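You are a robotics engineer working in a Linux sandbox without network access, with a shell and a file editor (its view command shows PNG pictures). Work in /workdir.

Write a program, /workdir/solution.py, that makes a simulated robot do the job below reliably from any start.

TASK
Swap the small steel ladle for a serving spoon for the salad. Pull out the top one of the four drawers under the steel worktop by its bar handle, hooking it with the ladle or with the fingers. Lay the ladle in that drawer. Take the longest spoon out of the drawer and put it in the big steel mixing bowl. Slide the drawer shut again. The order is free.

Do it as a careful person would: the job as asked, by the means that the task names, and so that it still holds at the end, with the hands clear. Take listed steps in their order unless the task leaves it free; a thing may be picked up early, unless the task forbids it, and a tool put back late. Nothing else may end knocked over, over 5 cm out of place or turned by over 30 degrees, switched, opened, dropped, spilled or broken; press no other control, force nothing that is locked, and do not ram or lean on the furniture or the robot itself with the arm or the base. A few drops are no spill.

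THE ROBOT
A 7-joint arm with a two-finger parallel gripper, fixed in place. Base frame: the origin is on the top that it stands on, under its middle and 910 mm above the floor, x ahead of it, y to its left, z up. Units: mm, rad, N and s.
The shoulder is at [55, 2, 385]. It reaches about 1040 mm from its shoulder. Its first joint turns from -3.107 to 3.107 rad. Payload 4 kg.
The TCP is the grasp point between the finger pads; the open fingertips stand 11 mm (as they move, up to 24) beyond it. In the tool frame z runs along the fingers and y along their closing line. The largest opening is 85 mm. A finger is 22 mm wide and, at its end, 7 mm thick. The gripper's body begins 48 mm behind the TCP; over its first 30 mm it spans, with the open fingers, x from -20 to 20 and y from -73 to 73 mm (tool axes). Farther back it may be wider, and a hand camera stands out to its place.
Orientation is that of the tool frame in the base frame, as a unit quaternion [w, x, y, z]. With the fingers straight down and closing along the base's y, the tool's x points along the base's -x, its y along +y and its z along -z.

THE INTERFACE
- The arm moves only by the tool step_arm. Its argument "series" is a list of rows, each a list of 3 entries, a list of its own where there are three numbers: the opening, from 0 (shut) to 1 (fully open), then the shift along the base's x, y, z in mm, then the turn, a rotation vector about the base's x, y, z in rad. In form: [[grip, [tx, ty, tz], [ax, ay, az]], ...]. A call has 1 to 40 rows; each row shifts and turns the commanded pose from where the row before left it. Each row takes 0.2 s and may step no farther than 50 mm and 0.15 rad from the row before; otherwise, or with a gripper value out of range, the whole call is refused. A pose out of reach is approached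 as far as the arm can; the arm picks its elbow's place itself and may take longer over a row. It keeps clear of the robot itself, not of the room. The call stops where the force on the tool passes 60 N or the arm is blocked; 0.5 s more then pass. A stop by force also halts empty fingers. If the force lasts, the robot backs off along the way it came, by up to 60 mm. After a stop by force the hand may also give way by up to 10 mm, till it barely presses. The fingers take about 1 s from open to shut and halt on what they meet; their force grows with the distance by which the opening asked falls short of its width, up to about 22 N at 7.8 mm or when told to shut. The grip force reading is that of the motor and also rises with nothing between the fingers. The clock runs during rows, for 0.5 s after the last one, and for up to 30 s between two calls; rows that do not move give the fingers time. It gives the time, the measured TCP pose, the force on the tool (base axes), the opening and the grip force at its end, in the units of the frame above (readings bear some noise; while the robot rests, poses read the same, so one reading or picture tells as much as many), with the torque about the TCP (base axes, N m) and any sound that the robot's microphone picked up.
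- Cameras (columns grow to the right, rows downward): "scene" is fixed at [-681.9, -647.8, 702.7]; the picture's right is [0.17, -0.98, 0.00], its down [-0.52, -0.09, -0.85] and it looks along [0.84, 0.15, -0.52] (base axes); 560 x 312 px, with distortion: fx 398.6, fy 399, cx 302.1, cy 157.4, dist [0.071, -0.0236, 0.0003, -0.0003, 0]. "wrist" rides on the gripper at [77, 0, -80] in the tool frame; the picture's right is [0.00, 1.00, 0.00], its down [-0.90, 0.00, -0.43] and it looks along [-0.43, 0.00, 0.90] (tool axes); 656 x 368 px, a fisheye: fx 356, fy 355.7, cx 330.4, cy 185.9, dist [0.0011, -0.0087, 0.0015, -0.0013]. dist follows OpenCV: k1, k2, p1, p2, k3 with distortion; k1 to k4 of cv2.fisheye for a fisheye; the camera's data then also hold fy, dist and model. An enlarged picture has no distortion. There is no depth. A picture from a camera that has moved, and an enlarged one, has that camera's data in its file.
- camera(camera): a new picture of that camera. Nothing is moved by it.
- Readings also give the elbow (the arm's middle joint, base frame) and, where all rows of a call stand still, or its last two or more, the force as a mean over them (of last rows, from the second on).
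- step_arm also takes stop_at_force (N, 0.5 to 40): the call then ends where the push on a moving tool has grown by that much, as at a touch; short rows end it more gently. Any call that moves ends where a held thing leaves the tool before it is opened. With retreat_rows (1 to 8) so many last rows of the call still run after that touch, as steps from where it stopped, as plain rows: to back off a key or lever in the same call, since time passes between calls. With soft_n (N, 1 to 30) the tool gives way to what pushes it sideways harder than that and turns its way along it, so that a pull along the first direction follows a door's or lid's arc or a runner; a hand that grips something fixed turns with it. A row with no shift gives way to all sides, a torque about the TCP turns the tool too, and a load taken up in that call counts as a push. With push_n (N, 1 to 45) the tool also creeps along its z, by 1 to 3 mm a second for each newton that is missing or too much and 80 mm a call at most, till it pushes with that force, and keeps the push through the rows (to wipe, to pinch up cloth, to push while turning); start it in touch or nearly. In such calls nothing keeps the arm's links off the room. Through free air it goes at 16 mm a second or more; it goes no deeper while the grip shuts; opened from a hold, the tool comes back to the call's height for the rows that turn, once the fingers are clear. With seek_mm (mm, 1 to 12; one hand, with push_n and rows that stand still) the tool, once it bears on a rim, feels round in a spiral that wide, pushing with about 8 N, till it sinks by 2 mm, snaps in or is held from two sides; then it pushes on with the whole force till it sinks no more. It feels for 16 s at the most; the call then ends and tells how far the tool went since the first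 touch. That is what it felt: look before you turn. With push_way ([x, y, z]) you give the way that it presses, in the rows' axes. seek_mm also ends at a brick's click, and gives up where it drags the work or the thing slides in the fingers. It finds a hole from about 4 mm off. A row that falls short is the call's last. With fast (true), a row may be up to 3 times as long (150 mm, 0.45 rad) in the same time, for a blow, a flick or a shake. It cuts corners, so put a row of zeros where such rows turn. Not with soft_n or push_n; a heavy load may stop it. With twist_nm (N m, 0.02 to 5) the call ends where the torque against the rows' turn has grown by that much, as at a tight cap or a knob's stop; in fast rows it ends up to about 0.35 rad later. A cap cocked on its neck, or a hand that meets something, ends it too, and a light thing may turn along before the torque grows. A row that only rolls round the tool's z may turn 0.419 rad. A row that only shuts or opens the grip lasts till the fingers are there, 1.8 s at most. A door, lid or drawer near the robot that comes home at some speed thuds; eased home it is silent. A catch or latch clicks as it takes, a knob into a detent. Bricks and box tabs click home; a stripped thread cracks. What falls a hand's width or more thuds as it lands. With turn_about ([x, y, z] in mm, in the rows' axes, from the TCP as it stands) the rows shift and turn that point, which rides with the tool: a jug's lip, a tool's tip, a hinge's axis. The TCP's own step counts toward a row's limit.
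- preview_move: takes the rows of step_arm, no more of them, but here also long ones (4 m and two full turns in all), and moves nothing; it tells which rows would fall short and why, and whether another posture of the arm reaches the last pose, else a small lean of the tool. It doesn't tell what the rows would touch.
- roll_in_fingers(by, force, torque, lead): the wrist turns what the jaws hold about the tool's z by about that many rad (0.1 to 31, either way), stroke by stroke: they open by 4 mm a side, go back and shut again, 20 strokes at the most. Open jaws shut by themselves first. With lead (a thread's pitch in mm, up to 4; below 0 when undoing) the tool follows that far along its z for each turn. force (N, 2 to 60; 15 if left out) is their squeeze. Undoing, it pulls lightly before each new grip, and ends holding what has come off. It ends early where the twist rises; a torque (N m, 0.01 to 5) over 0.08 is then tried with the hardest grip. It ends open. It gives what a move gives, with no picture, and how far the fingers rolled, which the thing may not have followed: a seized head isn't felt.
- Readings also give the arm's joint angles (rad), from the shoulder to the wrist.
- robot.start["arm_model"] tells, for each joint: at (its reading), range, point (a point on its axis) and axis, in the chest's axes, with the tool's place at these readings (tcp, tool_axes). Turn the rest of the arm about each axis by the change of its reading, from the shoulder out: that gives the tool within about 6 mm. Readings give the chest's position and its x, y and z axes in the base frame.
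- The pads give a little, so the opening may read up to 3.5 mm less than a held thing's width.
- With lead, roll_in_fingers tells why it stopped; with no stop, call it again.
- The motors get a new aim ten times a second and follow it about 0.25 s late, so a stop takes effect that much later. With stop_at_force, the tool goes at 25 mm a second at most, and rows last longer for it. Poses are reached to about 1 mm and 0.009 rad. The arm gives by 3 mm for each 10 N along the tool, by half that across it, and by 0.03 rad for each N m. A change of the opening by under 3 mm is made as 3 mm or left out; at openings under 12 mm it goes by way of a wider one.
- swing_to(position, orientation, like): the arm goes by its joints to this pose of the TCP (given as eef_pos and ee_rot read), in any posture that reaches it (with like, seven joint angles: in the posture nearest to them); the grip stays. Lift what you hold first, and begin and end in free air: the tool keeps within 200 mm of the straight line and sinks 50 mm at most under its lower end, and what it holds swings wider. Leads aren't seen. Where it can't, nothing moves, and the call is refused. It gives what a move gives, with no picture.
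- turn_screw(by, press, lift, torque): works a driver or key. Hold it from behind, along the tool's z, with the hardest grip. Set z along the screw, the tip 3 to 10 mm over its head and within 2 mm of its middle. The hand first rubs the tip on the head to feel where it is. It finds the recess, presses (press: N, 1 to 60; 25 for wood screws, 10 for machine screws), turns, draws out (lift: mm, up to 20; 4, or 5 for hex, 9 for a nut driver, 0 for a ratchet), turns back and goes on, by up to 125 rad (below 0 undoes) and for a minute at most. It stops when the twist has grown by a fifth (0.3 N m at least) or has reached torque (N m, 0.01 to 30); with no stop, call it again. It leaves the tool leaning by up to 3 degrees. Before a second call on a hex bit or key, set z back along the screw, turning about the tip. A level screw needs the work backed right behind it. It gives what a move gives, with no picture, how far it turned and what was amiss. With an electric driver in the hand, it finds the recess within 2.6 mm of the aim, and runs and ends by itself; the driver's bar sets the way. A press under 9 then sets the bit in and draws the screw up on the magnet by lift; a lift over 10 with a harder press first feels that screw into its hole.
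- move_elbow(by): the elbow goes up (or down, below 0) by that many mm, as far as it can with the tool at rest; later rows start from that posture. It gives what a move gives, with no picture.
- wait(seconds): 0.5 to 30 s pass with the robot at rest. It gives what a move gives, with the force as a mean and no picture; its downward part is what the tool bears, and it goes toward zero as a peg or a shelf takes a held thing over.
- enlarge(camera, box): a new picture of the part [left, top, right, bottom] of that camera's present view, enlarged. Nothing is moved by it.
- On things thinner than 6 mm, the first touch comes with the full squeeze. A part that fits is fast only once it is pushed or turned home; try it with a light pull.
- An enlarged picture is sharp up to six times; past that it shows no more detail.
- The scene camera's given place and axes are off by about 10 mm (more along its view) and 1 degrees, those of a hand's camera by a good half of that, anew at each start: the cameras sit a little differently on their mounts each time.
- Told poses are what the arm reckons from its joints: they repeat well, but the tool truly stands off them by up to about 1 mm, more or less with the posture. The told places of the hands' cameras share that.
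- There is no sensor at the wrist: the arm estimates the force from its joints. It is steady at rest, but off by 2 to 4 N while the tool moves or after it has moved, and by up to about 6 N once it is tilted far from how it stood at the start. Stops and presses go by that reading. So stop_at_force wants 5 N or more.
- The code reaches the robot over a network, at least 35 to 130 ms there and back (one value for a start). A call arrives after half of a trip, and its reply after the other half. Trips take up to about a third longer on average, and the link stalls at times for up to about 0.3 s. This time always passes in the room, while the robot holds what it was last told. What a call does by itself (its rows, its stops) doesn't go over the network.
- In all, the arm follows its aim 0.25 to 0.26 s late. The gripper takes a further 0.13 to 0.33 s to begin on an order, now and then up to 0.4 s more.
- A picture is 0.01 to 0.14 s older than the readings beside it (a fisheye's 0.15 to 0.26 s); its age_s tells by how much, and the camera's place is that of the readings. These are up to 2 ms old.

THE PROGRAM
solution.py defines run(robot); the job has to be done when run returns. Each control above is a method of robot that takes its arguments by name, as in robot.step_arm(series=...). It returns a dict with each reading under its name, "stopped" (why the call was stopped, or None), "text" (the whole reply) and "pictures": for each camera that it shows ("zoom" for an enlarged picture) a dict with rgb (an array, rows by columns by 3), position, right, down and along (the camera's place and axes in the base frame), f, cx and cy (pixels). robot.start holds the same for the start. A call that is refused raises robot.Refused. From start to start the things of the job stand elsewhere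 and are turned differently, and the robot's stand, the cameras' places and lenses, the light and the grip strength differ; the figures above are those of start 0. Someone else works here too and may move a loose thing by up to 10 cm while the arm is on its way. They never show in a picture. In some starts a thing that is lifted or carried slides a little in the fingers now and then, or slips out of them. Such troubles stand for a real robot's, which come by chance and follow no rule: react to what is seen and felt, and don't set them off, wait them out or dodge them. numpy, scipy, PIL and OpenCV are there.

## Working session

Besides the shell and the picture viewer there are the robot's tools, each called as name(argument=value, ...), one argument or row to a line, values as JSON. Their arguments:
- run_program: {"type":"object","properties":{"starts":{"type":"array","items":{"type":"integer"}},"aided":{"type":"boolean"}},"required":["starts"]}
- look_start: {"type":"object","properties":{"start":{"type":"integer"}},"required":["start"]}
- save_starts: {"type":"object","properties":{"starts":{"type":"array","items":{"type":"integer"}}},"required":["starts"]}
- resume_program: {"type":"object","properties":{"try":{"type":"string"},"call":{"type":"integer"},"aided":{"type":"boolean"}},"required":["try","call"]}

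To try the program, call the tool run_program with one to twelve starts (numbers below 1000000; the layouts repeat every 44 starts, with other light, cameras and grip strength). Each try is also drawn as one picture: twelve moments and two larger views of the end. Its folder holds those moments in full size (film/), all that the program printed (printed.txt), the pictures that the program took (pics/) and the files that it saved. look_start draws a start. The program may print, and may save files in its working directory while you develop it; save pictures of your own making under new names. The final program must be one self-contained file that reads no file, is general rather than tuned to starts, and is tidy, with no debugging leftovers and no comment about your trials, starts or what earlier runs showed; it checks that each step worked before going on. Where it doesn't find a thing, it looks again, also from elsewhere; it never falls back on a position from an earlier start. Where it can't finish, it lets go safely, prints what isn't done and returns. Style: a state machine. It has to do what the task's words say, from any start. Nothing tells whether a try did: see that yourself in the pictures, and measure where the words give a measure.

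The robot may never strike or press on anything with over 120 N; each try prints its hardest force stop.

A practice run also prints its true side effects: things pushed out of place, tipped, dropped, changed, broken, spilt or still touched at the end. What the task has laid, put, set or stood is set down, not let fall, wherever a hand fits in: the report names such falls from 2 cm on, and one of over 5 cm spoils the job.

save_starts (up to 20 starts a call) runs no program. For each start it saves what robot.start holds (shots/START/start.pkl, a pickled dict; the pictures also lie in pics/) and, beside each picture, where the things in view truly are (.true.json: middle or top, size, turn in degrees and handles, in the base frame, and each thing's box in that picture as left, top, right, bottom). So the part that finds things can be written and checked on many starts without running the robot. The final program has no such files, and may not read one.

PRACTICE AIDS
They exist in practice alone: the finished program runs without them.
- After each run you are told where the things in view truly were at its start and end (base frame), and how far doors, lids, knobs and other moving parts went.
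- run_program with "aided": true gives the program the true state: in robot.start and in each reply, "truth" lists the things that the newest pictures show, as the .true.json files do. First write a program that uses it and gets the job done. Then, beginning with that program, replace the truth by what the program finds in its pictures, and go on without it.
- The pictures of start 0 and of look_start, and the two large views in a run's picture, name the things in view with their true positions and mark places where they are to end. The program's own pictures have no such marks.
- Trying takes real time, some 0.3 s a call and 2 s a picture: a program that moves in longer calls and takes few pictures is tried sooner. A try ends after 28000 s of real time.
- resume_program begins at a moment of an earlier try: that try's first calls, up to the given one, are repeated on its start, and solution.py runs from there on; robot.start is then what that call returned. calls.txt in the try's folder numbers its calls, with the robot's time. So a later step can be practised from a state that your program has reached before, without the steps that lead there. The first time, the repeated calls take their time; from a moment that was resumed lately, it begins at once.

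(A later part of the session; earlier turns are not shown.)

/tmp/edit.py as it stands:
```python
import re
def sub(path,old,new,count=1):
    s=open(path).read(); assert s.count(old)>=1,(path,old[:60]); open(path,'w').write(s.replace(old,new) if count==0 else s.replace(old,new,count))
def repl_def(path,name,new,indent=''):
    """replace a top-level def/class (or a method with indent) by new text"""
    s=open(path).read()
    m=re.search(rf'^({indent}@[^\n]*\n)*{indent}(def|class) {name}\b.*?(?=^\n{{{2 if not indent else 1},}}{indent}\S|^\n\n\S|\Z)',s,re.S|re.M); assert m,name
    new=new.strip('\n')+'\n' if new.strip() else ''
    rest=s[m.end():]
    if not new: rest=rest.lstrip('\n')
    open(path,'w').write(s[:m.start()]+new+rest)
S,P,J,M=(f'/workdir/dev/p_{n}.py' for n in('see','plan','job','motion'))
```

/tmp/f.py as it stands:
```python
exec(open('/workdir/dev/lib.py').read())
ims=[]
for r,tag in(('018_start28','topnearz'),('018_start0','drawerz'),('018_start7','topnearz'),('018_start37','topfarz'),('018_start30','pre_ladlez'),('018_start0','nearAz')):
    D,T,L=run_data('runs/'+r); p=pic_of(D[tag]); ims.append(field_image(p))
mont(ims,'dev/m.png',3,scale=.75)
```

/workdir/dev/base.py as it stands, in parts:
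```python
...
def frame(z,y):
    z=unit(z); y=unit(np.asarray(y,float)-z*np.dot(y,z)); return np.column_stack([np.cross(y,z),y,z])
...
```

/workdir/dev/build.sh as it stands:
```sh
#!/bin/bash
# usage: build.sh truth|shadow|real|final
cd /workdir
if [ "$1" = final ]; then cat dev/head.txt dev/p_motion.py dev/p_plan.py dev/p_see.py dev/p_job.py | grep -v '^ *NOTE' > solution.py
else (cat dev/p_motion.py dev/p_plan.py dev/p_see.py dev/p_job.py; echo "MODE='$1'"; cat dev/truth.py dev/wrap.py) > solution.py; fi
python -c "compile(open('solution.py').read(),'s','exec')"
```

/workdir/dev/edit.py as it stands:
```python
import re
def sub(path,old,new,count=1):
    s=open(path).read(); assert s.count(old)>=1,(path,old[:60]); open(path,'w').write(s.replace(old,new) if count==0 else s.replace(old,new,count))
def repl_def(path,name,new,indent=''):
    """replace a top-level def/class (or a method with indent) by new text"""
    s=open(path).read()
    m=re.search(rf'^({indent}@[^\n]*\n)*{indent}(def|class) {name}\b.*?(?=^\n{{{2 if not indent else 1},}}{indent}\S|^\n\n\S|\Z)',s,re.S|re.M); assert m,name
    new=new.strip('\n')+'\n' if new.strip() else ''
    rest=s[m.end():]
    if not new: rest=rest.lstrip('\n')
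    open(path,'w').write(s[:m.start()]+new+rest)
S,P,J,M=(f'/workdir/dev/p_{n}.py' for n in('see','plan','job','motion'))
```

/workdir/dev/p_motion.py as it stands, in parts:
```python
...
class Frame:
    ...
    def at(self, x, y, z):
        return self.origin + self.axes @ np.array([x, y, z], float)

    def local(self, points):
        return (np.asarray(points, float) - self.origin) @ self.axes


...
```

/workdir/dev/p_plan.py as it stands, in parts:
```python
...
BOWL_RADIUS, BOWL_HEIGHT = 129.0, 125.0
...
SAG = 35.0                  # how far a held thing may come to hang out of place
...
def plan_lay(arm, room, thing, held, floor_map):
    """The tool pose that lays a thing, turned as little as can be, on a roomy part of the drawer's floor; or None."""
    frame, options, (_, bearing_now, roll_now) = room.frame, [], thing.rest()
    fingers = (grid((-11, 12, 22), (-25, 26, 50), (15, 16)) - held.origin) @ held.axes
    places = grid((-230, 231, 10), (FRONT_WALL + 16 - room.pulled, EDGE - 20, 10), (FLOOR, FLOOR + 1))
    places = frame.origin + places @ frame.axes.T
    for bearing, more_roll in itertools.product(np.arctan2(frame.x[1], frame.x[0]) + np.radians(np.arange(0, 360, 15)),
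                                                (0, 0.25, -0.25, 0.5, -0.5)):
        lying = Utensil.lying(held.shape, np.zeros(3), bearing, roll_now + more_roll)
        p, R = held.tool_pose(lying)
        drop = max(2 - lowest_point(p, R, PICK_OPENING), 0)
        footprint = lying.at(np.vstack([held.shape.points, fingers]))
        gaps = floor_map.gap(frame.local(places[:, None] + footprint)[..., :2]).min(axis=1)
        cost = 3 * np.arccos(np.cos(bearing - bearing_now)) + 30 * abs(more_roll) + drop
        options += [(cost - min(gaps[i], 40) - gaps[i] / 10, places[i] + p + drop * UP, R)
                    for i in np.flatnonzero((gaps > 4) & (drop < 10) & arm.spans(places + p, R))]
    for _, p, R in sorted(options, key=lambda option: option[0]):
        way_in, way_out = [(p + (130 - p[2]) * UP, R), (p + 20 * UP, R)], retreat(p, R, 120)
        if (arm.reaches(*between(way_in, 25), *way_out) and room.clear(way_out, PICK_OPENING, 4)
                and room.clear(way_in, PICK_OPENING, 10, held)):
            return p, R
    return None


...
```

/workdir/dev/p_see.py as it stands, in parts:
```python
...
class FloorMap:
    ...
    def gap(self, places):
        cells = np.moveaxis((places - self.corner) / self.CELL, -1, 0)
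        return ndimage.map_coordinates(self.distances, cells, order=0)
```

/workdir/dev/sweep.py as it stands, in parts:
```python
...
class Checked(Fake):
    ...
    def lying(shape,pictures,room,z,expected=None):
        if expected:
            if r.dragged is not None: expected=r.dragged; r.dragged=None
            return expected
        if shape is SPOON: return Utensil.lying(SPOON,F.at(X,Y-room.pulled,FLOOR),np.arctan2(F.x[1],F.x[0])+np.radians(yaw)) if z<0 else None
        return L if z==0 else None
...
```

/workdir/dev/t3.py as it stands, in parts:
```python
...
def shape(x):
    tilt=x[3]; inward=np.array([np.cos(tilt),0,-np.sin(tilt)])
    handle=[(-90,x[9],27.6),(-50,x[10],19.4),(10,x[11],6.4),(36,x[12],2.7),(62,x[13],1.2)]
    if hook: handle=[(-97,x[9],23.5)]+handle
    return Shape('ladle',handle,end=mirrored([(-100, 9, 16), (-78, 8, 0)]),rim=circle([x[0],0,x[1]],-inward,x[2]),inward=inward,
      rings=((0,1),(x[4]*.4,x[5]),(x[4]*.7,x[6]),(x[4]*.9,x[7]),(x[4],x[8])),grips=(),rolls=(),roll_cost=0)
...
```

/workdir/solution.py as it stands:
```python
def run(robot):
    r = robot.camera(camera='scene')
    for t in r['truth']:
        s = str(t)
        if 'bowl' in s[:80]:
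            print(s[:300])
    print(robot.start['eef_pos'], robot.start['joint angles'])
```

```bash
cd /workdir; cat dev/p_see.py | sed -n '1,/^class FloorMap/p'
```

```text
NOTES = []
NOTE = NOTES.append
# ---------------------------------------------------------------- pictures

class Outline:
    """Points along curves, each with the curve's direction there and the number of the part that it belongs to."""

    def __init__(self, *parts, spacing=4.0):
        rows = []
        for number, curves in enumerate(parts):
            for curve in map(np.array, curves):
                run = np.append(0, np.cumsum(np.linalg.norm(np.diff(curve, axis=0), axis=1)))
                marks = np.linspace(0, run[-1], int(run[-1] / spacing) + 2)
                knots = np.column_stack([np.interp(marks, run, column) for column in curve.T])
                steps = np.diff(knots, axis=0)
                rows.append(np.column_stack([knots[1:] - steps / 2, steps / np.linalg.norm(steps, axis=1)[:, None],
                                             np.full(len(steps), number)]))
        rows = np.vstack(rows).astype(np.float32)
        self.points, self.tangents = rows[:, :3], rows[:, 3:6]
        self.members = np.float32(rows[:, 6:] == np.arange(len(parts)))


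def edge_tensor(image):
    """The gradient at twice its angle, so that both sides of a line add up; its length is the edge's energy."""
    gx, gy = (cv2.Scharr(image, cv2.CV_32F, *order) / 32 for order in ((1, 0), (0, 1)))
    tensor = cv2.GaussianBlur(np.dstack([(gx * gx - gy * gy).mean(2), (2 * gx * gy).mean(2)]), (0, 0), 0.6)
    return tensor, np.linalg.norm(tensor, axis=2)


class Picture:
    """A picture of the hand camera, turned into a field that tells where sharp edges are and how they run."""

    def __init__(self, data, mount, opening):
        self.data = data
        self.told_axes = np.column_stack([data[name] for name in ("right", "down", "along")])
        self.R = self.told_axes @ CAMERA_AXES.T
        self.p = data["position"] - self.R @ CAMERA_PLACE
        self.set_mount(mount)
        light = cv2.GaussianBlur(np.log(data["rgb"].astype(np.float32) + 12), (0, 0), 0.7)
        self.texture = np.clip((light - cv2.GaussianBlur(light, (0, 0), 3)).mean(2), -0.1, 0.1)
        tensor, energy = edge_tensor(light)
        _, detail = edge_tensor(light - 0.85 * cv2.GaussianBlur(light, (0, 0), 1.9))
        self.sharpness = detail / (detail + max(6 * np.median(detail), 1e-4))
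        field = tensor * (self.sharpness / (cv2.dilate(energy, np.ones((3, 3))) + 1e-9))[..., None]
        self.fields = {0: np.dstack([field, np.ones_like(energy)])}
        if opening is not None:
            self.hide_fingers(opening)

    def set_mount(self, mount):
        """Corrects the camera's told place by a shift and by a turn about the TCP, both in its own axes."""
        spin = Rotation.from_rotvec(self.told_axes @ mount[3:]).as_matrix()
        self.eye = np.float32(self.p + spin @ (self.data["position"] + self.told_axes @ mount[:3] - self.p))
        self.axes = np.float32(spin @ self.told_axes)

    def project(self, points):
        data = self.data
        x, y, z = np.moveaxis((np.asarray(points, np.float32) - self.eye) @ self.axes, -1, 0)
        if data.get("model") == "fisheye":
            off_axis = np.hypot(x, y) + 1e-6
            angle = np.arctan2(off_axis, z)
            scale = angle * np.polyval(np.float32([*data["dist"][::-1], 1]), angle * angle) / off_axis
        else:
            scale = 1 / np.maximum(z, 1e-3)
        return data["cx"] + data["f"] * x * scale, data["cy"] + data.get("fy", data["f"]) * y * scale

    def ground(self, height):
        """Where the ray of each pixel of an enlarged picture comes down to this height."""
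        v, u = np.indices(self.sharpness.shape, np.float32)
        rays = np.dstack([u - self.data["cx"], v - self.data["cy"], np.full_like(u, self.data["f"])]) @ self.axes.T
        return self.eye + rays * ((height - self.eye[2]) / np.minimum(rays[..., 2:], -1e-3))

    def only(self, mask):
        """A copy of the picture with all but these pixels out of view."""
        part = copy.copy(self)
        part.fields = {0: self.fields[0] * mask[..., None]}
        return part

    def hide(self, points):
        """Takes the hull of these points, given in tool axes, out of view."""
        covered, corners = np.zeros(self.sharpness.shape, np.uint8), self.project(self.p + points @ self.R.T)
        cv2.fillConvexPoly(covered, cv2.convexHull(np.int32(np.clip(np.column_stack(corners), -1e4, 1e4))), 1)
        self.fields = self.only(covered == 0).fields

    def hide_fingers(self, opening):
        half, tip = opening / 2, tip_reach(opening)
        for side, box in itertools.product((1, -1), (((-13, 13), (half - 1.5, half + 13), (tip - 40, tip + 1)),
                                                     ((-20, 20), (half - 8, half + 32), (tip - 64, tip - 34)))):
            self.hide(np.array(list(itertools.product(*box))) * [1, side, 1])

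    def sample(self, image, u, v):
        u, v, shape = np.float32(u).reshape(-1, u.shape[-1]), np.float32(v).reshape(-1, u.shape[-1]), u.shape
        chunks = [cv2.remap(image, u[i:i + 30000], v[i:i + 30000], cv2.INTER_LINEAR) for i in range(0, len(u), 30000)]
        return np.concatenate(chunks).reshape(shape + image.shape[2:])

    def edges_near(self, points):
        """Whether sharp edges show close to each of these points."""
        strength = cv2.GaussianBlur(np.hypot(*np.moveaxis(self.fields[0], -1, 0)[:2]), (0, 0), 5)
        return self.sample(cv2.dilate(strength, np.ones((9, 9))), *self.project(points[None] + 10 * UP))[0] > 0.12

    def busy(self, points):
        """Whether something shows at each of these points of a plain surface."""
        strength = cv2.GaussianBlur(np.hypot(*np.moveaxis(self.fields[0], -1, 0)[:2]), (0, 0), 2)
        return self.sample(strength, *self.project(points)) > 0.2

    def agreement(self, points, tangents, blur=0):
        """How well, from -1 to 1, an edge runs along each point's tangent, and whether the point is in view."""
        if blur not in self.fields:
            gain = np.float32([1 + blur / 2, 1 + blur / 2, 1])
            self.fields[blur] = np.clip(cv2.GaussianBlur(self.fields[0], (0, 0), blur) * gain, -1, 1)
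        u, v = self.project(points)
        du, dv = np.subtract(self.project(points + tangents), (u, v))
        a, b, seen = np.moveaxis(self.sample(self.fields[blur], u, v), -1, 0)
        return (a * (dv * dv - du * du) - b * 2 * du * dv) / (du * du + dv * dv + 1e-9), seen


def climb(score, start, steps):
    """The nearest peak of score, and its height."""
    start, steps = np.array(start, float), np.array(steps, float)
    simplex = np.vstack([np.zeros(len(start)), np.eye(len(start))])
    best = optimize.minimize(lambda x: -score(start + x * steps), simplex[0], method="Nelder-Mead",
                             options=dict(initial_simplex=simplex, xatol=0.05, fatol=1e-3, maxfev=300))
    return start + best.x * steps, -best.fun


def highest(found):
    return max(found, key=lambda peak: peak[1])


def peaks(scores, places, apart, count):
    """The indices of the best scores whose places lie apart from each other."""
    found, left = [], np.array(scores, float)
    while len(found) < count and np.isfinite(left.max(initial=-np.inf)):
        found.append(int(np.argmax(left)))
        left[np.linalg.norm(places - places[found[-1]], axis=1) < apart] = -np.inf
    return found


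def match(pictures, model, origins, axes, slack=0.0, least_seen=0.6):
    """For each origin, how well each part of a model placed there shows, give or take slack mm.

    A model gives its outline for the way to the eye. A part counts as poorer where less than the share
    least_seen of it is in view.
    """
    origins, total, seen = np.reshape(origins, (-1, 1, 3)), 0, 0
    for picture in pictures:
        to_eye = picture.eye - origins.mean(axis=(0, 1))
        outline = model(*np.round(unit(to_eye) @ axes, 1))
        blur = np.round(2 * slack * picture.data["f"] / np.linalg.norm(to_eye)) / 2
        points, tangents = np.float32(origins + outline.points @ axes.T), np.float32(outline.tangents @ axes.T)
        shares = np.array(picture.agreement(points, tangents, blur)) @ (outline.members / outline.members.sum(axis=0))
        total, seen = total + shares[0], seen + shares[1]
    return total / np.maximum(seen, least_seen)


# ---------------------------------------------------------------- how the things look

@functools.lru_cache(maxsize=None)
def finger_model(*_):
    return Outline([np.array(edge) * [1, side, 1] for side in (1, -1) for edge in (
        [(11, 48.8, -25), (11, 48.8, 5)], [(11, 43.75, -25), (11, 43.75, 5)], [(-11.2, 42.5, -22), (-11.2, 42.5, 5)],
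        [(8.8, 43.5, 10.3), (8.8, 48, 10.3)], [(6, 42.5, 11.1), (-6, 42.5, 11.1)], [(11, 44, -26.5), (11, 48, -26.5)])],
        spacing=2)


@functools.lru_cache(maxsize=None)
def edge_model(*_):
    """The bright line on the worktop's rounded edge."""
    return Outline([[(-900, EDGE + 2.4, 0), (900, EDGE + 2.4, 0)]], spacing=12)


@functools.lru_cache(maxsize=None)
def bar_model(*toward):
    """The streaks along a bar handle and its posts, and the places beside and beyond it where none should be."""
    x, y = np.eye(3)[:2]
    across_bar, across_post = unit(np.cross(x, toward)), unit(np.cross(y, toward))

    def along_bar(offsets, start, end):
        return [[offset * across_bar + side * u * x for u in (start, end)] for offset in offsets for side in (1, -1)]

    return Outline(along_bar((-6, -3, 0, 3, 6), 0, 98),
                   [[side * 80 * x + offset * across_post + v * y for v in (9, 38)]
                    for offset in (-4, 0, 4) for side in (1, -1)],
                   along_bar((-10, 10), 0, 98), along_bar((-4, 0, 4), 106, 140), spacing=8)


@functools.lru_cache(maxsize=None)
def bowl_model(*_):
    return Outline(*([circle(z * UP, UP, radius)] for radius, z in ((129.5, 123.5), (122, 124), (57, 4))), spacing=10)


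def arc(ring, keep):
    """The stretch of a closed curve whose points are marked."""
    first = np.argmax(keep & ~np.roll(keep, 1))
    return np.roll(ring, -first, axis=0)[:keep.sum()]


@functools.lru_cache(maxsize=None)
def utensil_model(shape, spacing, *toward):
    """The handle's outer and inner half, the head's far contour and its rim, and where a longer thing would go on."""
    marks = np.linspace(*shape.handle[[0, -1], 0], 13)
    outer, inner = shape.sides(marks[:7], toward), shape.sides(marks[6:], toward)
    view = axes_from(toward, [1, 0, 0.01])
    flat = np.float32(shape.head @ view[:, :2])
    hull = shape.head[cv2.convexHull(flat, returnPoints=False)[:, 0]] @ view
    hull[:, 2] = hull[:, 2].mean()
    contour = arc(hull, hull[:, 0] > hull[:, 0].min() + 0.2 * np.ptp(hull[:, 0])) @ view.T
    from_behind = np.dot(shape.inward, toward) >= 0.05
    rim = arc(shape.rim, (shape.rim - shape.tips[1]) @ toward > -1) if from_behind else shape.rim
    return Outline(outer + [[side[0] - [3, 0, 0] for side in outer]], inner, [contour], [rim],
                   [[side[0] + u * unit(side[0] - side[-1]) for u in (18, 45)] for side in outer], spacing=spacing)


def rate_bar(pictures, frame, places, slack):
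    bar, posts, beside, beyond = match(pictures, bar_model, frame.origin + places @ frame.axes.T, frame.axes, slack).T
    return 0.6 * bar + 0.4 * posts - 0.25 * np.maximum(beside, 0) - 0.3 * np.maximum(beyond, 0)


def rate_utensil(picture, thing, slack, shifts=0.0):
    model = functools.partial(utensil_model, thing.shape, 3 + 4 * slack)
    outer, inner, contour, rim, beyond = match([picture], model, thing.origin + shifts, thing.axes, slack).T
    poorest = np.min([outer, inner, 0.65 * contour + 0.35 * rim], axis=0)
    return (outer + inner + contour + rim) / 8 + poorest / 2 - 0.3 * np.maximum(beyond, 0)


def unhidden(picture, room, height):
    """The part of a picture that shows the top at this height, with no furniture or bowl in the way."""
    def ground(z):
        return np.moveaxis(room.frame.local(picture.ground(z)), -1, 0)[:2]

    if height < FLOOR / 2:
        low, high = room.drawer_floor()
        mask = ((ground(0)[1] < EDGE - 3) & (ground(-38)[1] < EDGE - 3) & (ground(-43)[1] > 62 - room.pulled)
                & (ground(FLOOR)[1] < high[1] - 7))
        for z, margin in ((FLOOR + 17, -3), (WALL_TOP, 4)):
            mask &= np.all((ground(z).T > low + margin) & (ground(z).T < high - margin), axis=-1).T
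    else:
        mask = np.abs(ground(0)[1] - EDGE) > 7
    if room.bowl is not None:
        for radius, z in BOWL_PROFILE[2:]:
            mask &= np.linalg.norm((picture.ground(z) - room.bowl.top)[..., :2], axis=2) > radius + 4
    return picture.only(mask)


# ---------------------------------------------------------------- finding things

MAYBE, LIKELY, SURE = 0.36, 0.44, 0.53      # how well a utensil shows


def find_mount(pictures):
    """How the hand camera sits off its told place, from where the open fingers show in its pictures."""
    def score(shifts, roll, slack=0.0):
        total = 0
        for picture in pictures:
            picture.set_mount([0, 0, 0, 0, 0, roll])
            origins = picture.p - shifts @ picture.told_axes.T
            total = total + match([picture], finger_model, origins, picture.R, slack)[:, 0]
        return total / len(pictures)

    shifts = grid((-14, 15), (-14, 15), (-20, 21, 2))
    best, _ = highest(climb(lambda x: score(x[:3], x[3])[0], [*shifts[i], roll], [0.5, 0.5, 1, 0.005])
                      for i in peaks(score(shifts, 0.0, 0.45), shifts, 3, 2) for roll in (-0.01, 0, 0.01))
    return np.array([*best[:3], 0, 0, best[3]])


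def find_turn(ahead, spun, aside, mount):
    """The mount with the turn that makes three pictures from one spot agree: downwards, spun round, to the side."""
    points = (ahead.eye * [1, 1, 0] + grid((-360, 360, 4), (-360, 360, 4), (0, 1))).reshape(180, 180, 3)

    def likeness(other, angles):
        views = []
        for picture in (ahead, other):
            picture.set_mount([*mount[:3], *angles])
            views.append(picture.sample(picture.texture * picture.fields[0][..., 2], *picture.project(points)))
        a, b = (view * (views[0] * views[1] != 0) for view in views)
        return np.sum(a * b) / np.sqrt(np.sum(a * a) * np.sum(b * b) + 1e-9)

    tilts = grid((-0.033, 0.034, 0.003), (-0.033, 0.034, 0.003))
    tilt, _ = climb(lambda x: likeness(spun, [*x, 0]), max(tilts, key=lambda x: likeness(spun, [*x, 0])), [0.001] * 2)
    roll = max(np.arange(-0.035, 0.035, 0.0005), key=lambda x: likeness(aside, [*tilt, x]))
    NOTE([mount[5], likeness(spun, [*tilt, roll]), likeness(aside, [*tilt, roll])])
    return np.array([*mount[:3], *tilt, roll])


def rate_edge(pictures, frame, offsets, slack):
    origins = frame.origin + np.reshape(offsets, (-1, 1)) * frame.y
    return np.array([match([picture], edge_model, origins, frame.axes, slack)[:, 0] for picture in pictures])


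def find_edge(pictures):
    """A frame at the long straight edge of the top that the robot stands on, or None."""
    def score(angle, offsets, slack):
        shares = rate_edge(pictures, Frame([0, 0], heading(angle)), offsets, slack)
        return (shares.mean(axis=0) + shares.min(axis=0)) / 2

    lines = grid((0, 2 * np.pi, 0.012), (-350, -60, 3))
    scores = np.concatenate([score(angle, np.unique(lines[:, 1]), 2.0) for angle in np.unique(lines[:, 0])])
    (angle, offset), quality = highest(climb(lambda x: score(*x, 1.0)[0], lines[i], [0.005, 2])
                                       for i in peaks(scores, lines * [500, 1], 8, 6))
    NOTE(quality)
    return Frame(offset * heading(angle), heading(angle)) if quality > 0.1 else None


def fit_edge(pictures, frame):
    """The frame, shifted and turned to where the worktop's edge shows in pictures taken from over the top."""
    def moved(angle, offset):
        return Frame(frame.at(0, offset, 0), turn(UP, angle) @ frame.y)

    best = np.zeros(2)
    for slack in (3.0, 1.5, 0.7):
        best, _ = climb(lambda x: rate_edge(pictures, moved(*x), 0.0, slack).mean(), best, [0.002 * slack, slack])
    return moved(*best)


def find_drawers(picture, frame):
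    """How far along the counter the stack of four drawers is, from their bar handles; or None."""
    middle = frame.local(picture.eye)[0]
    places = grid((middle - 560, middle + 560, 2), (-10, 11, 2), (BAR_HEIGHT, BAR_HEIGHT + 1))
    scores = np.concatenate([np.mean([rate_bar([picture], frame, part - below * DRAWER_PITCH * UP, 1.0)
                                      for below in range(4)], axis=0) for part in np.array_split(places, 10)])
    NOTE([round(float(scores[i]),2) for i in peaks(scores,places,30,3)])
    return places[scores.argmax(), 0] if scores.max() > 0.23 else None


def find_pull(picture, frame):
    """How far the top drawer is out, from where its bar shows; or None."""
    places = grid((-490, 15, 1), (-8, 9, 2), (BAR_HEIGHT, BAR_HEIGHT + 1))[:, [1, 0, 2]]
    scores = np.concatenate([rate_bar([picture], frame, part, 0.7) for part in np.array_split(places, 20)])
    NOTE([round(float(scores[i]),2) for i in peaks(scores,places,30,2)])
    return -places[scores.argmax(), 1] if scores.max() > 0.38 else None


def find_bowl(pictures, room):
    """The mixing bowl on the worktop, or None."""
    def score(feet, axes, slack):
        return match(pictures, bowl_model, feet, axes, slack) @ [0.5, 0.3, 0.2]

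    def fit(place):
        def rate(x, slack):
            bowl = Bowl(x[:2], x[2:])
            return score(bowl.foot, bowl.axes, slack)[0] - 0.5 * np.hypot(*x[2:])

        best = [*place[:2], 0, 0]
        for slack in (3.0, 1.0):
            best, quality = climb(lambda x: rate(x, slack), best, slack * np.array([2, 2, 0.015, 0.015]))
        return Bowl(best[:2], best[2:]), quality

    places = room.frame.origin + grid((-650, 651, 5), (50, 420, 5), (0, 1)) @ room.frame.axes.T
    bowl, quality = highest(fit(places[i]) for i in peaks(score(places, np.eye(3), 3.0), places, 8, 5))
    NOTE([quality, np.degrees(np.arccos(bowl.axes[2,2]))])
    return bowl if quality > 0.35 else None


def bowl_shows(picture, room):
    """Whether the bowl's rim, of which little may be in view, runs where it is thought to be."""
    feet = room.bowl.foot + grid((-6, 7, 2), (-6, 7, 2), (0, 1))
    quality = match([picture], bowl_model, feet, room.bowl.axes, 1.5, least_seen=0.12)[:, :2].mean(axis=1).max()
    NOTE(quality)
    return quality > 0.3


def handle_shows(picture, thing):
    """Whether a lying utensil's handle, of which little may be in view, runs where it is thought to be."""
    model, scores = functools.partial(utensil_model, thing.shape, 3.0), []
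    for axes in (turn(UP, spin) @ thing.axes for spin in np.radians(np.arange(-3, 4))):
        origins = thing.origin + np.outer(np.arange(-4, 4.1, 0.5), level(np.cross(UP, axes[:, 0])))
        scores.append(match([picture], model, origins, axes, 0.5, least_seen=0.3)[:, :2].mean(axis=1))
    NOTE(np.max(scores))
    return np.max(scores) > 0.35


def best_apart(guesses, count):
    """The best ways of lying that differ from each other, out of these pairs of a way and its score."""
    marks = np.array([[*place, *(100 * heading(bearing)), 20 * roll] for (place, bearing, roll), _ in guesses])
    return [guesses[i][0] for i in peaks([score for _, score in guesses], marks, 15, count)]


class Scan:
    """Looks in a picture for a utensil on the top at this height. A way of lying is a place, a bearing and a roll."""

    def __init__(self, shape, picture, room, height):
        self.shape, self.frame, self.picture = shape, room.frame, unhidden(picture, room, height)
        self.low, self.high = room.drawer_floor() if height == FLOOR else np.array([(-650, EDGE - 100), (650, 400)])
        places = self.frame.origin + grid(*zip(self.low, self.high, (7, 7)), (height, height + 1)) @ self.frame.axes.T
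        self.places = places[self.picture.edges_near(places)]

    def rate(self, places, bearing, roll, slack):
        """How well the utensil shows at each of these places; it counts against it if it would go through a wall."""
        thing, places = Utensil.lying(self.shape, np.zeros(3), bearing, roll), np.reshape(places, (-1, 3))
        middles, spread = self.frame.local(places)[:, :2], thing.at(self.shape.points) @ self.frame.axes[:, :2]
        low, high = middles + spread.min(axis=0), middles + spread.max(axis=0)
        beyond = np.maximum(self.low - low, high - self.high).max(axis=1)
        return rate_utensil(self.picture, thing, slack, places[:, None]) - 0.02 * np.maximum(beyond - 2 - 2 * slack, 0)

    def settle(self, place, bearing, roll):
        """The best of the ways of lying close to this one, and its score."""
        places = place + grid((-18, 19, 3), (-7.5, 8, 2.5), (0, 1)) @ turn(UP, bearing).T
        bearings = bearing + np.radians(np.arange(-5, 6, 2))
        scores = np.array([self.rate(places, other, roll, 1.7) for other in bearings])
        i, j = np.unravel_index(scores.argmax(), scores.shape)
        return (places[j], bearings[i], roll), scores.max()

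    def fit(self, place, bearing, roll):
        """The utensil lying about like this that shows best, and how well it does."""
        def way(x):
            rolled = np.clip(roll + 0.45 * np.tanh(x[3]), -self.shape.most_roll, self.shape.most_roll)
            return place + [x[0], x[1], 0], bearing + x[2], rolled

        best = np.zeros(4)
        for slack in (2.5, 1.0):
            best, quality = climb(lambda x: self.rate(*way(x), slack)[0] - self.shape.roll_cost * abs(way(x)[2]),
                                  best, slack * np.array([1, 1, 0.01, 0.2]))
        return Utensil.lying(self.shape, *way(best)), quality

    def sweep(self, rolls):
        """The best fits in all of the picture."""
        guesses = []
        for roll, bearing in itertools.product(rolls if len(self.places) else (), np.radians(np.arange(0, 360, 6))):
            scores = self.rate(self.places, bearing, roll, 3.5)
            guesses += [((self.places[i], bearing, roll), scores[i]) for i in peaks(scores, self.places, 30, 3)]
        guesses = [self.settle(*guess) for guess in best_apart(guesses, 30 * len(rolls))]
        return [self.fit(*guess) for guess in best_apart(guesses, 4)]


def newness(thing, room):
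    """It speaks for a ladle in the drawer that the floor under it was free at first, and against it if it was not."""
    if thing is None or thing.shape is not LADLE or thing.ground() != FLOOR or room.first_floor_map is None:
        return 0.0
    spine = room.frame.local(thing.at(LADLE.spine(np.arange(-80.0, 90, 10))))[:, :2]
    mapped = spine[:, 1] < EDGE - 25
    return np.mean(mapped * np.where(room.first_floor_map.gap(spine) > 6, 0.14, -0.14))


def find_lying(shape, pictures, room, height, expected=None):
    """The likeliest utensil of this shape on the worktop or on the drawer's floor, and how well it shows."""
    scans, fits = [Scan(shape, picture, room, height) for picture in pictures], [(None, 0.0)]
    if expected is not None:
        (x, y, _), bearing, _ = expected.rest()
        fits += [scan.fit(*scan.settle(np.array([x, y, height]), bearing, roll)[0])
                 for scan in scans for roll in itertools.chain(*shape.rolls)]
    for rolls in shape.rolls:
        if highest(fits)[1] < SURE:
            fits += [fit for scan in scans for fit in scan.sweep(rolls)]
    NOTE([len(fits),round(float(highest(fits)[1]),2),round(float(max([q for t, q in fits if t is None or np.abs(t.origin - highest(fits)[0].origin).max() > 50])),2)])
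    return highest((thing, quality + newness(thing, room)) for thing, quality in fits)


def find_in_bowl(picture, room):
    """The spoon that leans in the bowl, or None."""
    def moved(thing, x):
        return Utensil(SPOON, thing.origin + x[:3], thing.axes @ Rotation.from_rotvec(x[3:]).as_matrix())

    def fit(thing):
        best, quality = climb(lambda x: rate_utensil(picture, moved(thing, x), 1.5)[0], np.zeros(6),
                              [3, 3, 3, 0.15, 0.04, 0.03])
        return moved(thing, best), quality

    guesses = [room.bowl.holding(leaning_spoon(lean, roll, skew), bearing)
               for lean, roll, skew, bearing in itertools.product(
                   (0.5, 0.6, 0.67, 0.78), (0,), (-0.15, -0.07, 0, 0.07, 0.15), np.arange(0, 6.28, 0.06))]
    scores = [rate_utensil(picture, thing, 3.5)[0] for thing in guesses]
    marks = np.array([thing.ends().ravel() for thing in guesses])
    thing, quality = highest(fit(guesses[i]) for i in peaks(scores, marks, 15, 4))
    NOTE(quality)
    return thing if quality > 0.3 else None


def crowding(pictures, thing, u):
    """How much of the drawer's floor is taken where the fingers would come down to grasp a thing's handle at u."""
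    if thing.ground() != FLOOR:
        return 0.0
    finger = grid((-13, 14, 2), (PICK_OPENING / 2, PICK_OPENING / 2 + 10, 2), (FLOOR + 6, FLOOR + 7))
    fingers = np.array([finger, finger * [1, -1, 1]]) @ turn(UP, thing.rest()[1]).T
    points = thing.at(thing.shape.spine(u)) * [1, 1, 0] + fingers
    return max((picture.busy(points).mean() for picture in pictures), default=0.0)


class FloorMap:
```

```bash
cd /workdir; python - <<'E'
exec(open('dev/edit.py').read())
sub(P, """        footprint = lying.at(np.vstack([held.shape.points, fingers]))
        gaps = floor_map.gap(frame.local(places[:, None] + footprint)[..., :2]).min(axis=1)
""", """        footprints = places[:, None] + lying.at(np.vstack([held.shape.points, fingers]))
        from_bowl = np.linalg.norm((footprints - room.bowl.top)[..., :2], axis=-1) - BOWL_RADIUS - SAG / 2
        gaps = np.minimum(floor_map.gap(frame.local(footprints)[..., :2]), from_bowl).min(axis=1)
""")
E
dev/build.sh shadow; sed -n 1,60p dev/sweep.py
```

```text
"""sweep.py part n [layouts]: whole job on a fake robot with a moved bowl or ladle; least gaps of all motions"""
import sys,io,signal
def _late(*a): raise TimeoutError
signal.signal(signal.SIGALRM,_late)
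exec(open('/workdir/dev/fake.py').read().replace("if __name__=='__main__'","if False"))
part,N=int(sys.argv[1]),int(sys.argv[2]); only=eval(sys.argv[3]) if len(sys.argv)>3 else range(44)
KS=eval(os.environ.get('KS','None')) or range(N)
def dense(arm,p,R,o):
    c,r=arm.balls(p,R,o); i,j=np.nonzero(np.triu(np.linalg.norm(c[:,None]-c,axis=2)<42,1))
    y=(c-p)@R[:,1]; z=(c-p)@R[:,2]; k=((y[i]*y[j]>=0)|(z[i]<-60))&(r[i]<20)&(r[j]<20); i,j=i[k],j[k]
    return np.vstack([c,(c[i]+c[j])/2]),np.append(r,np.minimum(r[i],r[j]))
def bowl_gap(B,P):
    x,y,z=((P-B.foot)@B.axes).T; s=np.column_stack([np.hypot(x,y),z])
    return np.min([segment_distance(s,a,b) for a,b in zip(BOWL_PROFILE,BOWL_PROFILE[1:])],axis=0)
class Checked(Fake):
    def check(s,poses,o):
        J=W.job; a,room=J.arm,J.room
        if room.frame is None: return
        f=sys._getframe(2); names=[]
        while f: names.append(f.f_code.co_name); f=f.f_back
        who=W.state+':'+next((n for n in('look','get_clear','go','let_go','lower_spoon','close_in','draw_near','take') if n in names),'')
        for p,R in poses:
            c,r=dense(a,p,R,o); g={'bowl':(bowl_gap(s.bowl,c)-r).min()}
            if a.held is not None and 'lower_spoon' not in names: g['held-bowl']=bowl_gap(s.bowl,a.held.carried(p,R).at(a.held.shape.points)).min()
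            if room.spoon_in_bowl is not None: g['spoon']=(segment_distance(c,*room.spoon_in_bowl.ends())-8-r).min()
            if W.state not in('survey','find_drawer') and not(W.state in('unlatch','draw_out','shut_drawer') and 'go' not in names):
                L=room.frame.local(c); B=room.boxes()[:-1]; big=r>5.5
                g['box']=min((box_distance(L,lo,hi)-r)[big if k==0 else slice(None)].min() for k,(lo,hi) in enumerate(B))
            for k,v in g.items():
                if v<s.least.get((k,who),99): s.least[k,who]=v
    def step_arm(s,series,stop_at_force=None):
        a=W.job.arm; p,R=a.p.copy(),a.R.copy(); poses=[(p,R)]; o0=a.opening
        for g,t,w in series: p=p+t; R=Rotation.from_rotvec(w).as_matrix()@R; poses.append((p,R))
        r=super().step_arm(series,stop_at_force)
        if len(series)==1:
            for o in np.linspace(o0,r['opening'],6): s.check(poses[:1],o)
        else: s.check(between([poses[0],*poses[1::max(len(poses)//8,1)],poses[-1]],6),r['opening'])
        return r
    def swing_to(s,position,orientation,like):
        a=W.job.arm; s.check([a.tool_pose(q) for q in np.linspace(a.joints,like,3+int(60*np.abs(a.joints-like)[:6].max()))],a.opening)
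        return super().swing_to(position,orientation,like)
_travel=Arm.travel
def _tr(s,p,R,arch=0.):
    if arch: s.robot.notes.append('arch '+W.state)
    _travel(s,p,R,arch)
Arm.travel=_tr
SP=pickle.load(open('/workdir/dev/spoons.pkl','rb'))
def trial(i,k):
    r=Checked(i); r.least={}; W.T={}; W.finds=[]; rng=np.random.default_rng([i,k])
    for c in('scene','wrist'):
        for t in json.load(open(f'/workdir/shots/{i}/pics/000_{c}.true.json'))['things']: W.T[t['name']]=t
    F=_truth_frame(); W.job=J=Job(r); B0=r.bowl=Bowl(W.T['steel mixing bowl']['centre']); L=_lying(LADLE,0.); sh=J.arm.shoulder
    X,Y,yaw,_=SP[i][-1] if i in SP else (*known[i],0)
    for _ in range(300*(k>0)):
        if k%2: b,th=Bowl(B0.foot+rng.uniform(60,100)*heading(rng.uniform(0,6.3))),L
        else:
            pl,be,_=L.rest(); b,th=B0,Utensil.lying(LADLE,pl*[1,1,0]+rng.uniform(40,100)*heading(rng.uniform(0,6.3)),be+rng.normal()*.25,rng.choice([0,0,.61,.9,1.55,1.55])*rng.choice([-1,1]))
        P=th.at(LADLE.points); y=F.local(P)[:,1]
        if (80<F.local(b.foot)[1]<300 and np.hypot(*(b.foot-sh)[:2])>225 and (k%2 or y.min()>EDGE and y.max()<330) and np.hypot(*(P-b.foot).T[:2]).min()>115 and np.hypot(*(P-sh).T[:2]).min()>100): r.bowl,L=b,th; break
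    def lying(shape,pictures,room,z,expected=None):
```

```bash
cd /workdir; export OMP_NUM_THREADS=1; (KS='[0,1]' timeout 560 python dev/sweep.py 0 2 > /tmp/sw0.txt 2>&1 &) ; KS='[0,1]' timeout 560 python dev/sweep.py 1 2 > /tmp/sw1.txt 2>&1; sleep 5; wc -l /tmp/sw0.txt /tmp/sw1.txt; cat /tmp/sw0.txt /tmp/sw1.txt | cut -c1-200 | head -100
```

```text
  44 /tmp/sw0.txt
  44 /tmp/sw1.txt
  88 total
(0, 0)  []  1082 12
(0, 1)  []  1074 13
(2, 0)  []  1103 10
(2, 1)  [] ['arch shut_drawer'] 1088 10
(4, 0)  [] ['arch unlatch'] 1004 9
(4, 1)  [] ['arch unlatch'] 1012 9
(6, 0)  []  1206 11
(6, 1)  []  1217 10
(8, 0)  []  1054 10
(8, 1)  [] ['arch shut_drawer'] 1027 10
(10, 0)  []  1112 10
(10, 1)  []  1116 10
(12, 0)  []  1178 10
(12, 1)  []  1177 10
(14, 0)  []  1276 14
(14, 1)  []  1280 15
(16, 0)  []  1102 10
(16, 1)  []  1098 10
(18, 0)  [] ['arch unlatch'] 997 9
(18, 1)  [] ['arch unlatch'] 1002 12
(20, 0)  []  993 13
(20, 1)  [] ['arch shut_drawer'] 987 14
(22, 0)  []  995 10
(22, 1)  []  988 9
(24, 0)  []  996 11
(24, 1)  []  1012 10
(26, 0)  []  1168 10
(26, 1)  []  1165 10
(28, 0)  [] ['arch unlatch'] 1087 12
(28, 1)  ['bowl lay_ladle: 7', 'bowl lay_ladle:let_go 7'] ['arch unlatch', 'arch shut_drawer'] 1052 12
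(30, 0)  [] ['arch unlatch'] 1099 10
(30, 1)  [] ['arch unlatch'] 1102 10
(32, 0)  [] ['arch unlatch'] 1036 9
(32, 1)  [] ['arch unlatch'] 1025 9
(34, 0)  []  1051 9
(34, 1)  []  1050 10
(36, 0)  []  1061 10
(36, 1)  []  1067 10
(38, 0)  []  1062 10
(38, 1)  []  1061 10
(40, 0)  []  1043 10
(40, 1)  []  1064 10
(42, 0)  []  1163 10
(42, 1)  []  1150 10
(1, 0)  []  1225 19
(1, 1)  []  1194 19
(3, 0)  []  1051 9
(3, 1)  []  1048 9
(5, 0)  []  1168 21
(5, 1)  []  1189 20
(7, 0)  []  1126 10
(7, 1)  []  1155 14
(9, 0)  []  1086 10
(9, 1)  []  1075 10
(11, 0)  []  1104 11
(11, 1)  []  1185 10
(13, 0)  []  1014 10
(13, 1)  []  1028 10
(15, 0)  []  1102 10
(15, 1)  []  1088 10
(17, 0)  []  1078 10
(17, 1)  []  1072 10
(19, 0)  []  1041 10
(19, 1)  []  1064 10
(21, 0)  [] ['lay_ladle'] 1002 10
(21, 1)  [] ['lay_ladle'] 976 10
(23, 0)  []  1052 10
(23, 1)  []  1045 9
(25, 0)  []  1125 10
(25, 1)  []  1139 10
(27, 0)  []  1023 9
(27, 1)  []  1032 9
(29, 0)  [] ['take_ladle'] 1212 14
(29, 1)  [] ['arch put_spoon', 'take_ladle', 'lay_ladle'] 1182 12
(31, 0)  [] ['arch unlatch'] 999 9
(31, 1)  [] ['arch unlatch'] 995 10
(33, 0)  []  1027 10
(33, 1)  []  1040 11
(35, 0)  []  1184 11
(35, 1)  []  1201 10
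(37, 0)  []  1090 10
(37, 1)  []  1080 10
(39, 0)  []  1167 10
(39, 1)  []  1131 11
(41, 0)  [] ['arch unlatch', 'arch shut_drawer'] 1032 10
(41, 1)  ['bowl shut_drawer:look 7', 'bowl shut_drawer: 5'] ['arch unlatch'] 1024 12
(43, 0)  []  1039 10
(43, 1)  []  1036 9
```

```bash
cd /workdir; dev/build.sh final; awk 'length>120' solution.py; grep -n "NOTE\|truth\|open(" solution.py; wc -l solution.py; python -m pyflakes solution.py 2>&1 | head; cp solution.py dev/final_060.py; for f in motion plan see job; do cp dev/p_$f.py dev/p_${f}_v9.py; done
```

```text
1785 solution.py
python3.13: No module named pyflakes
```

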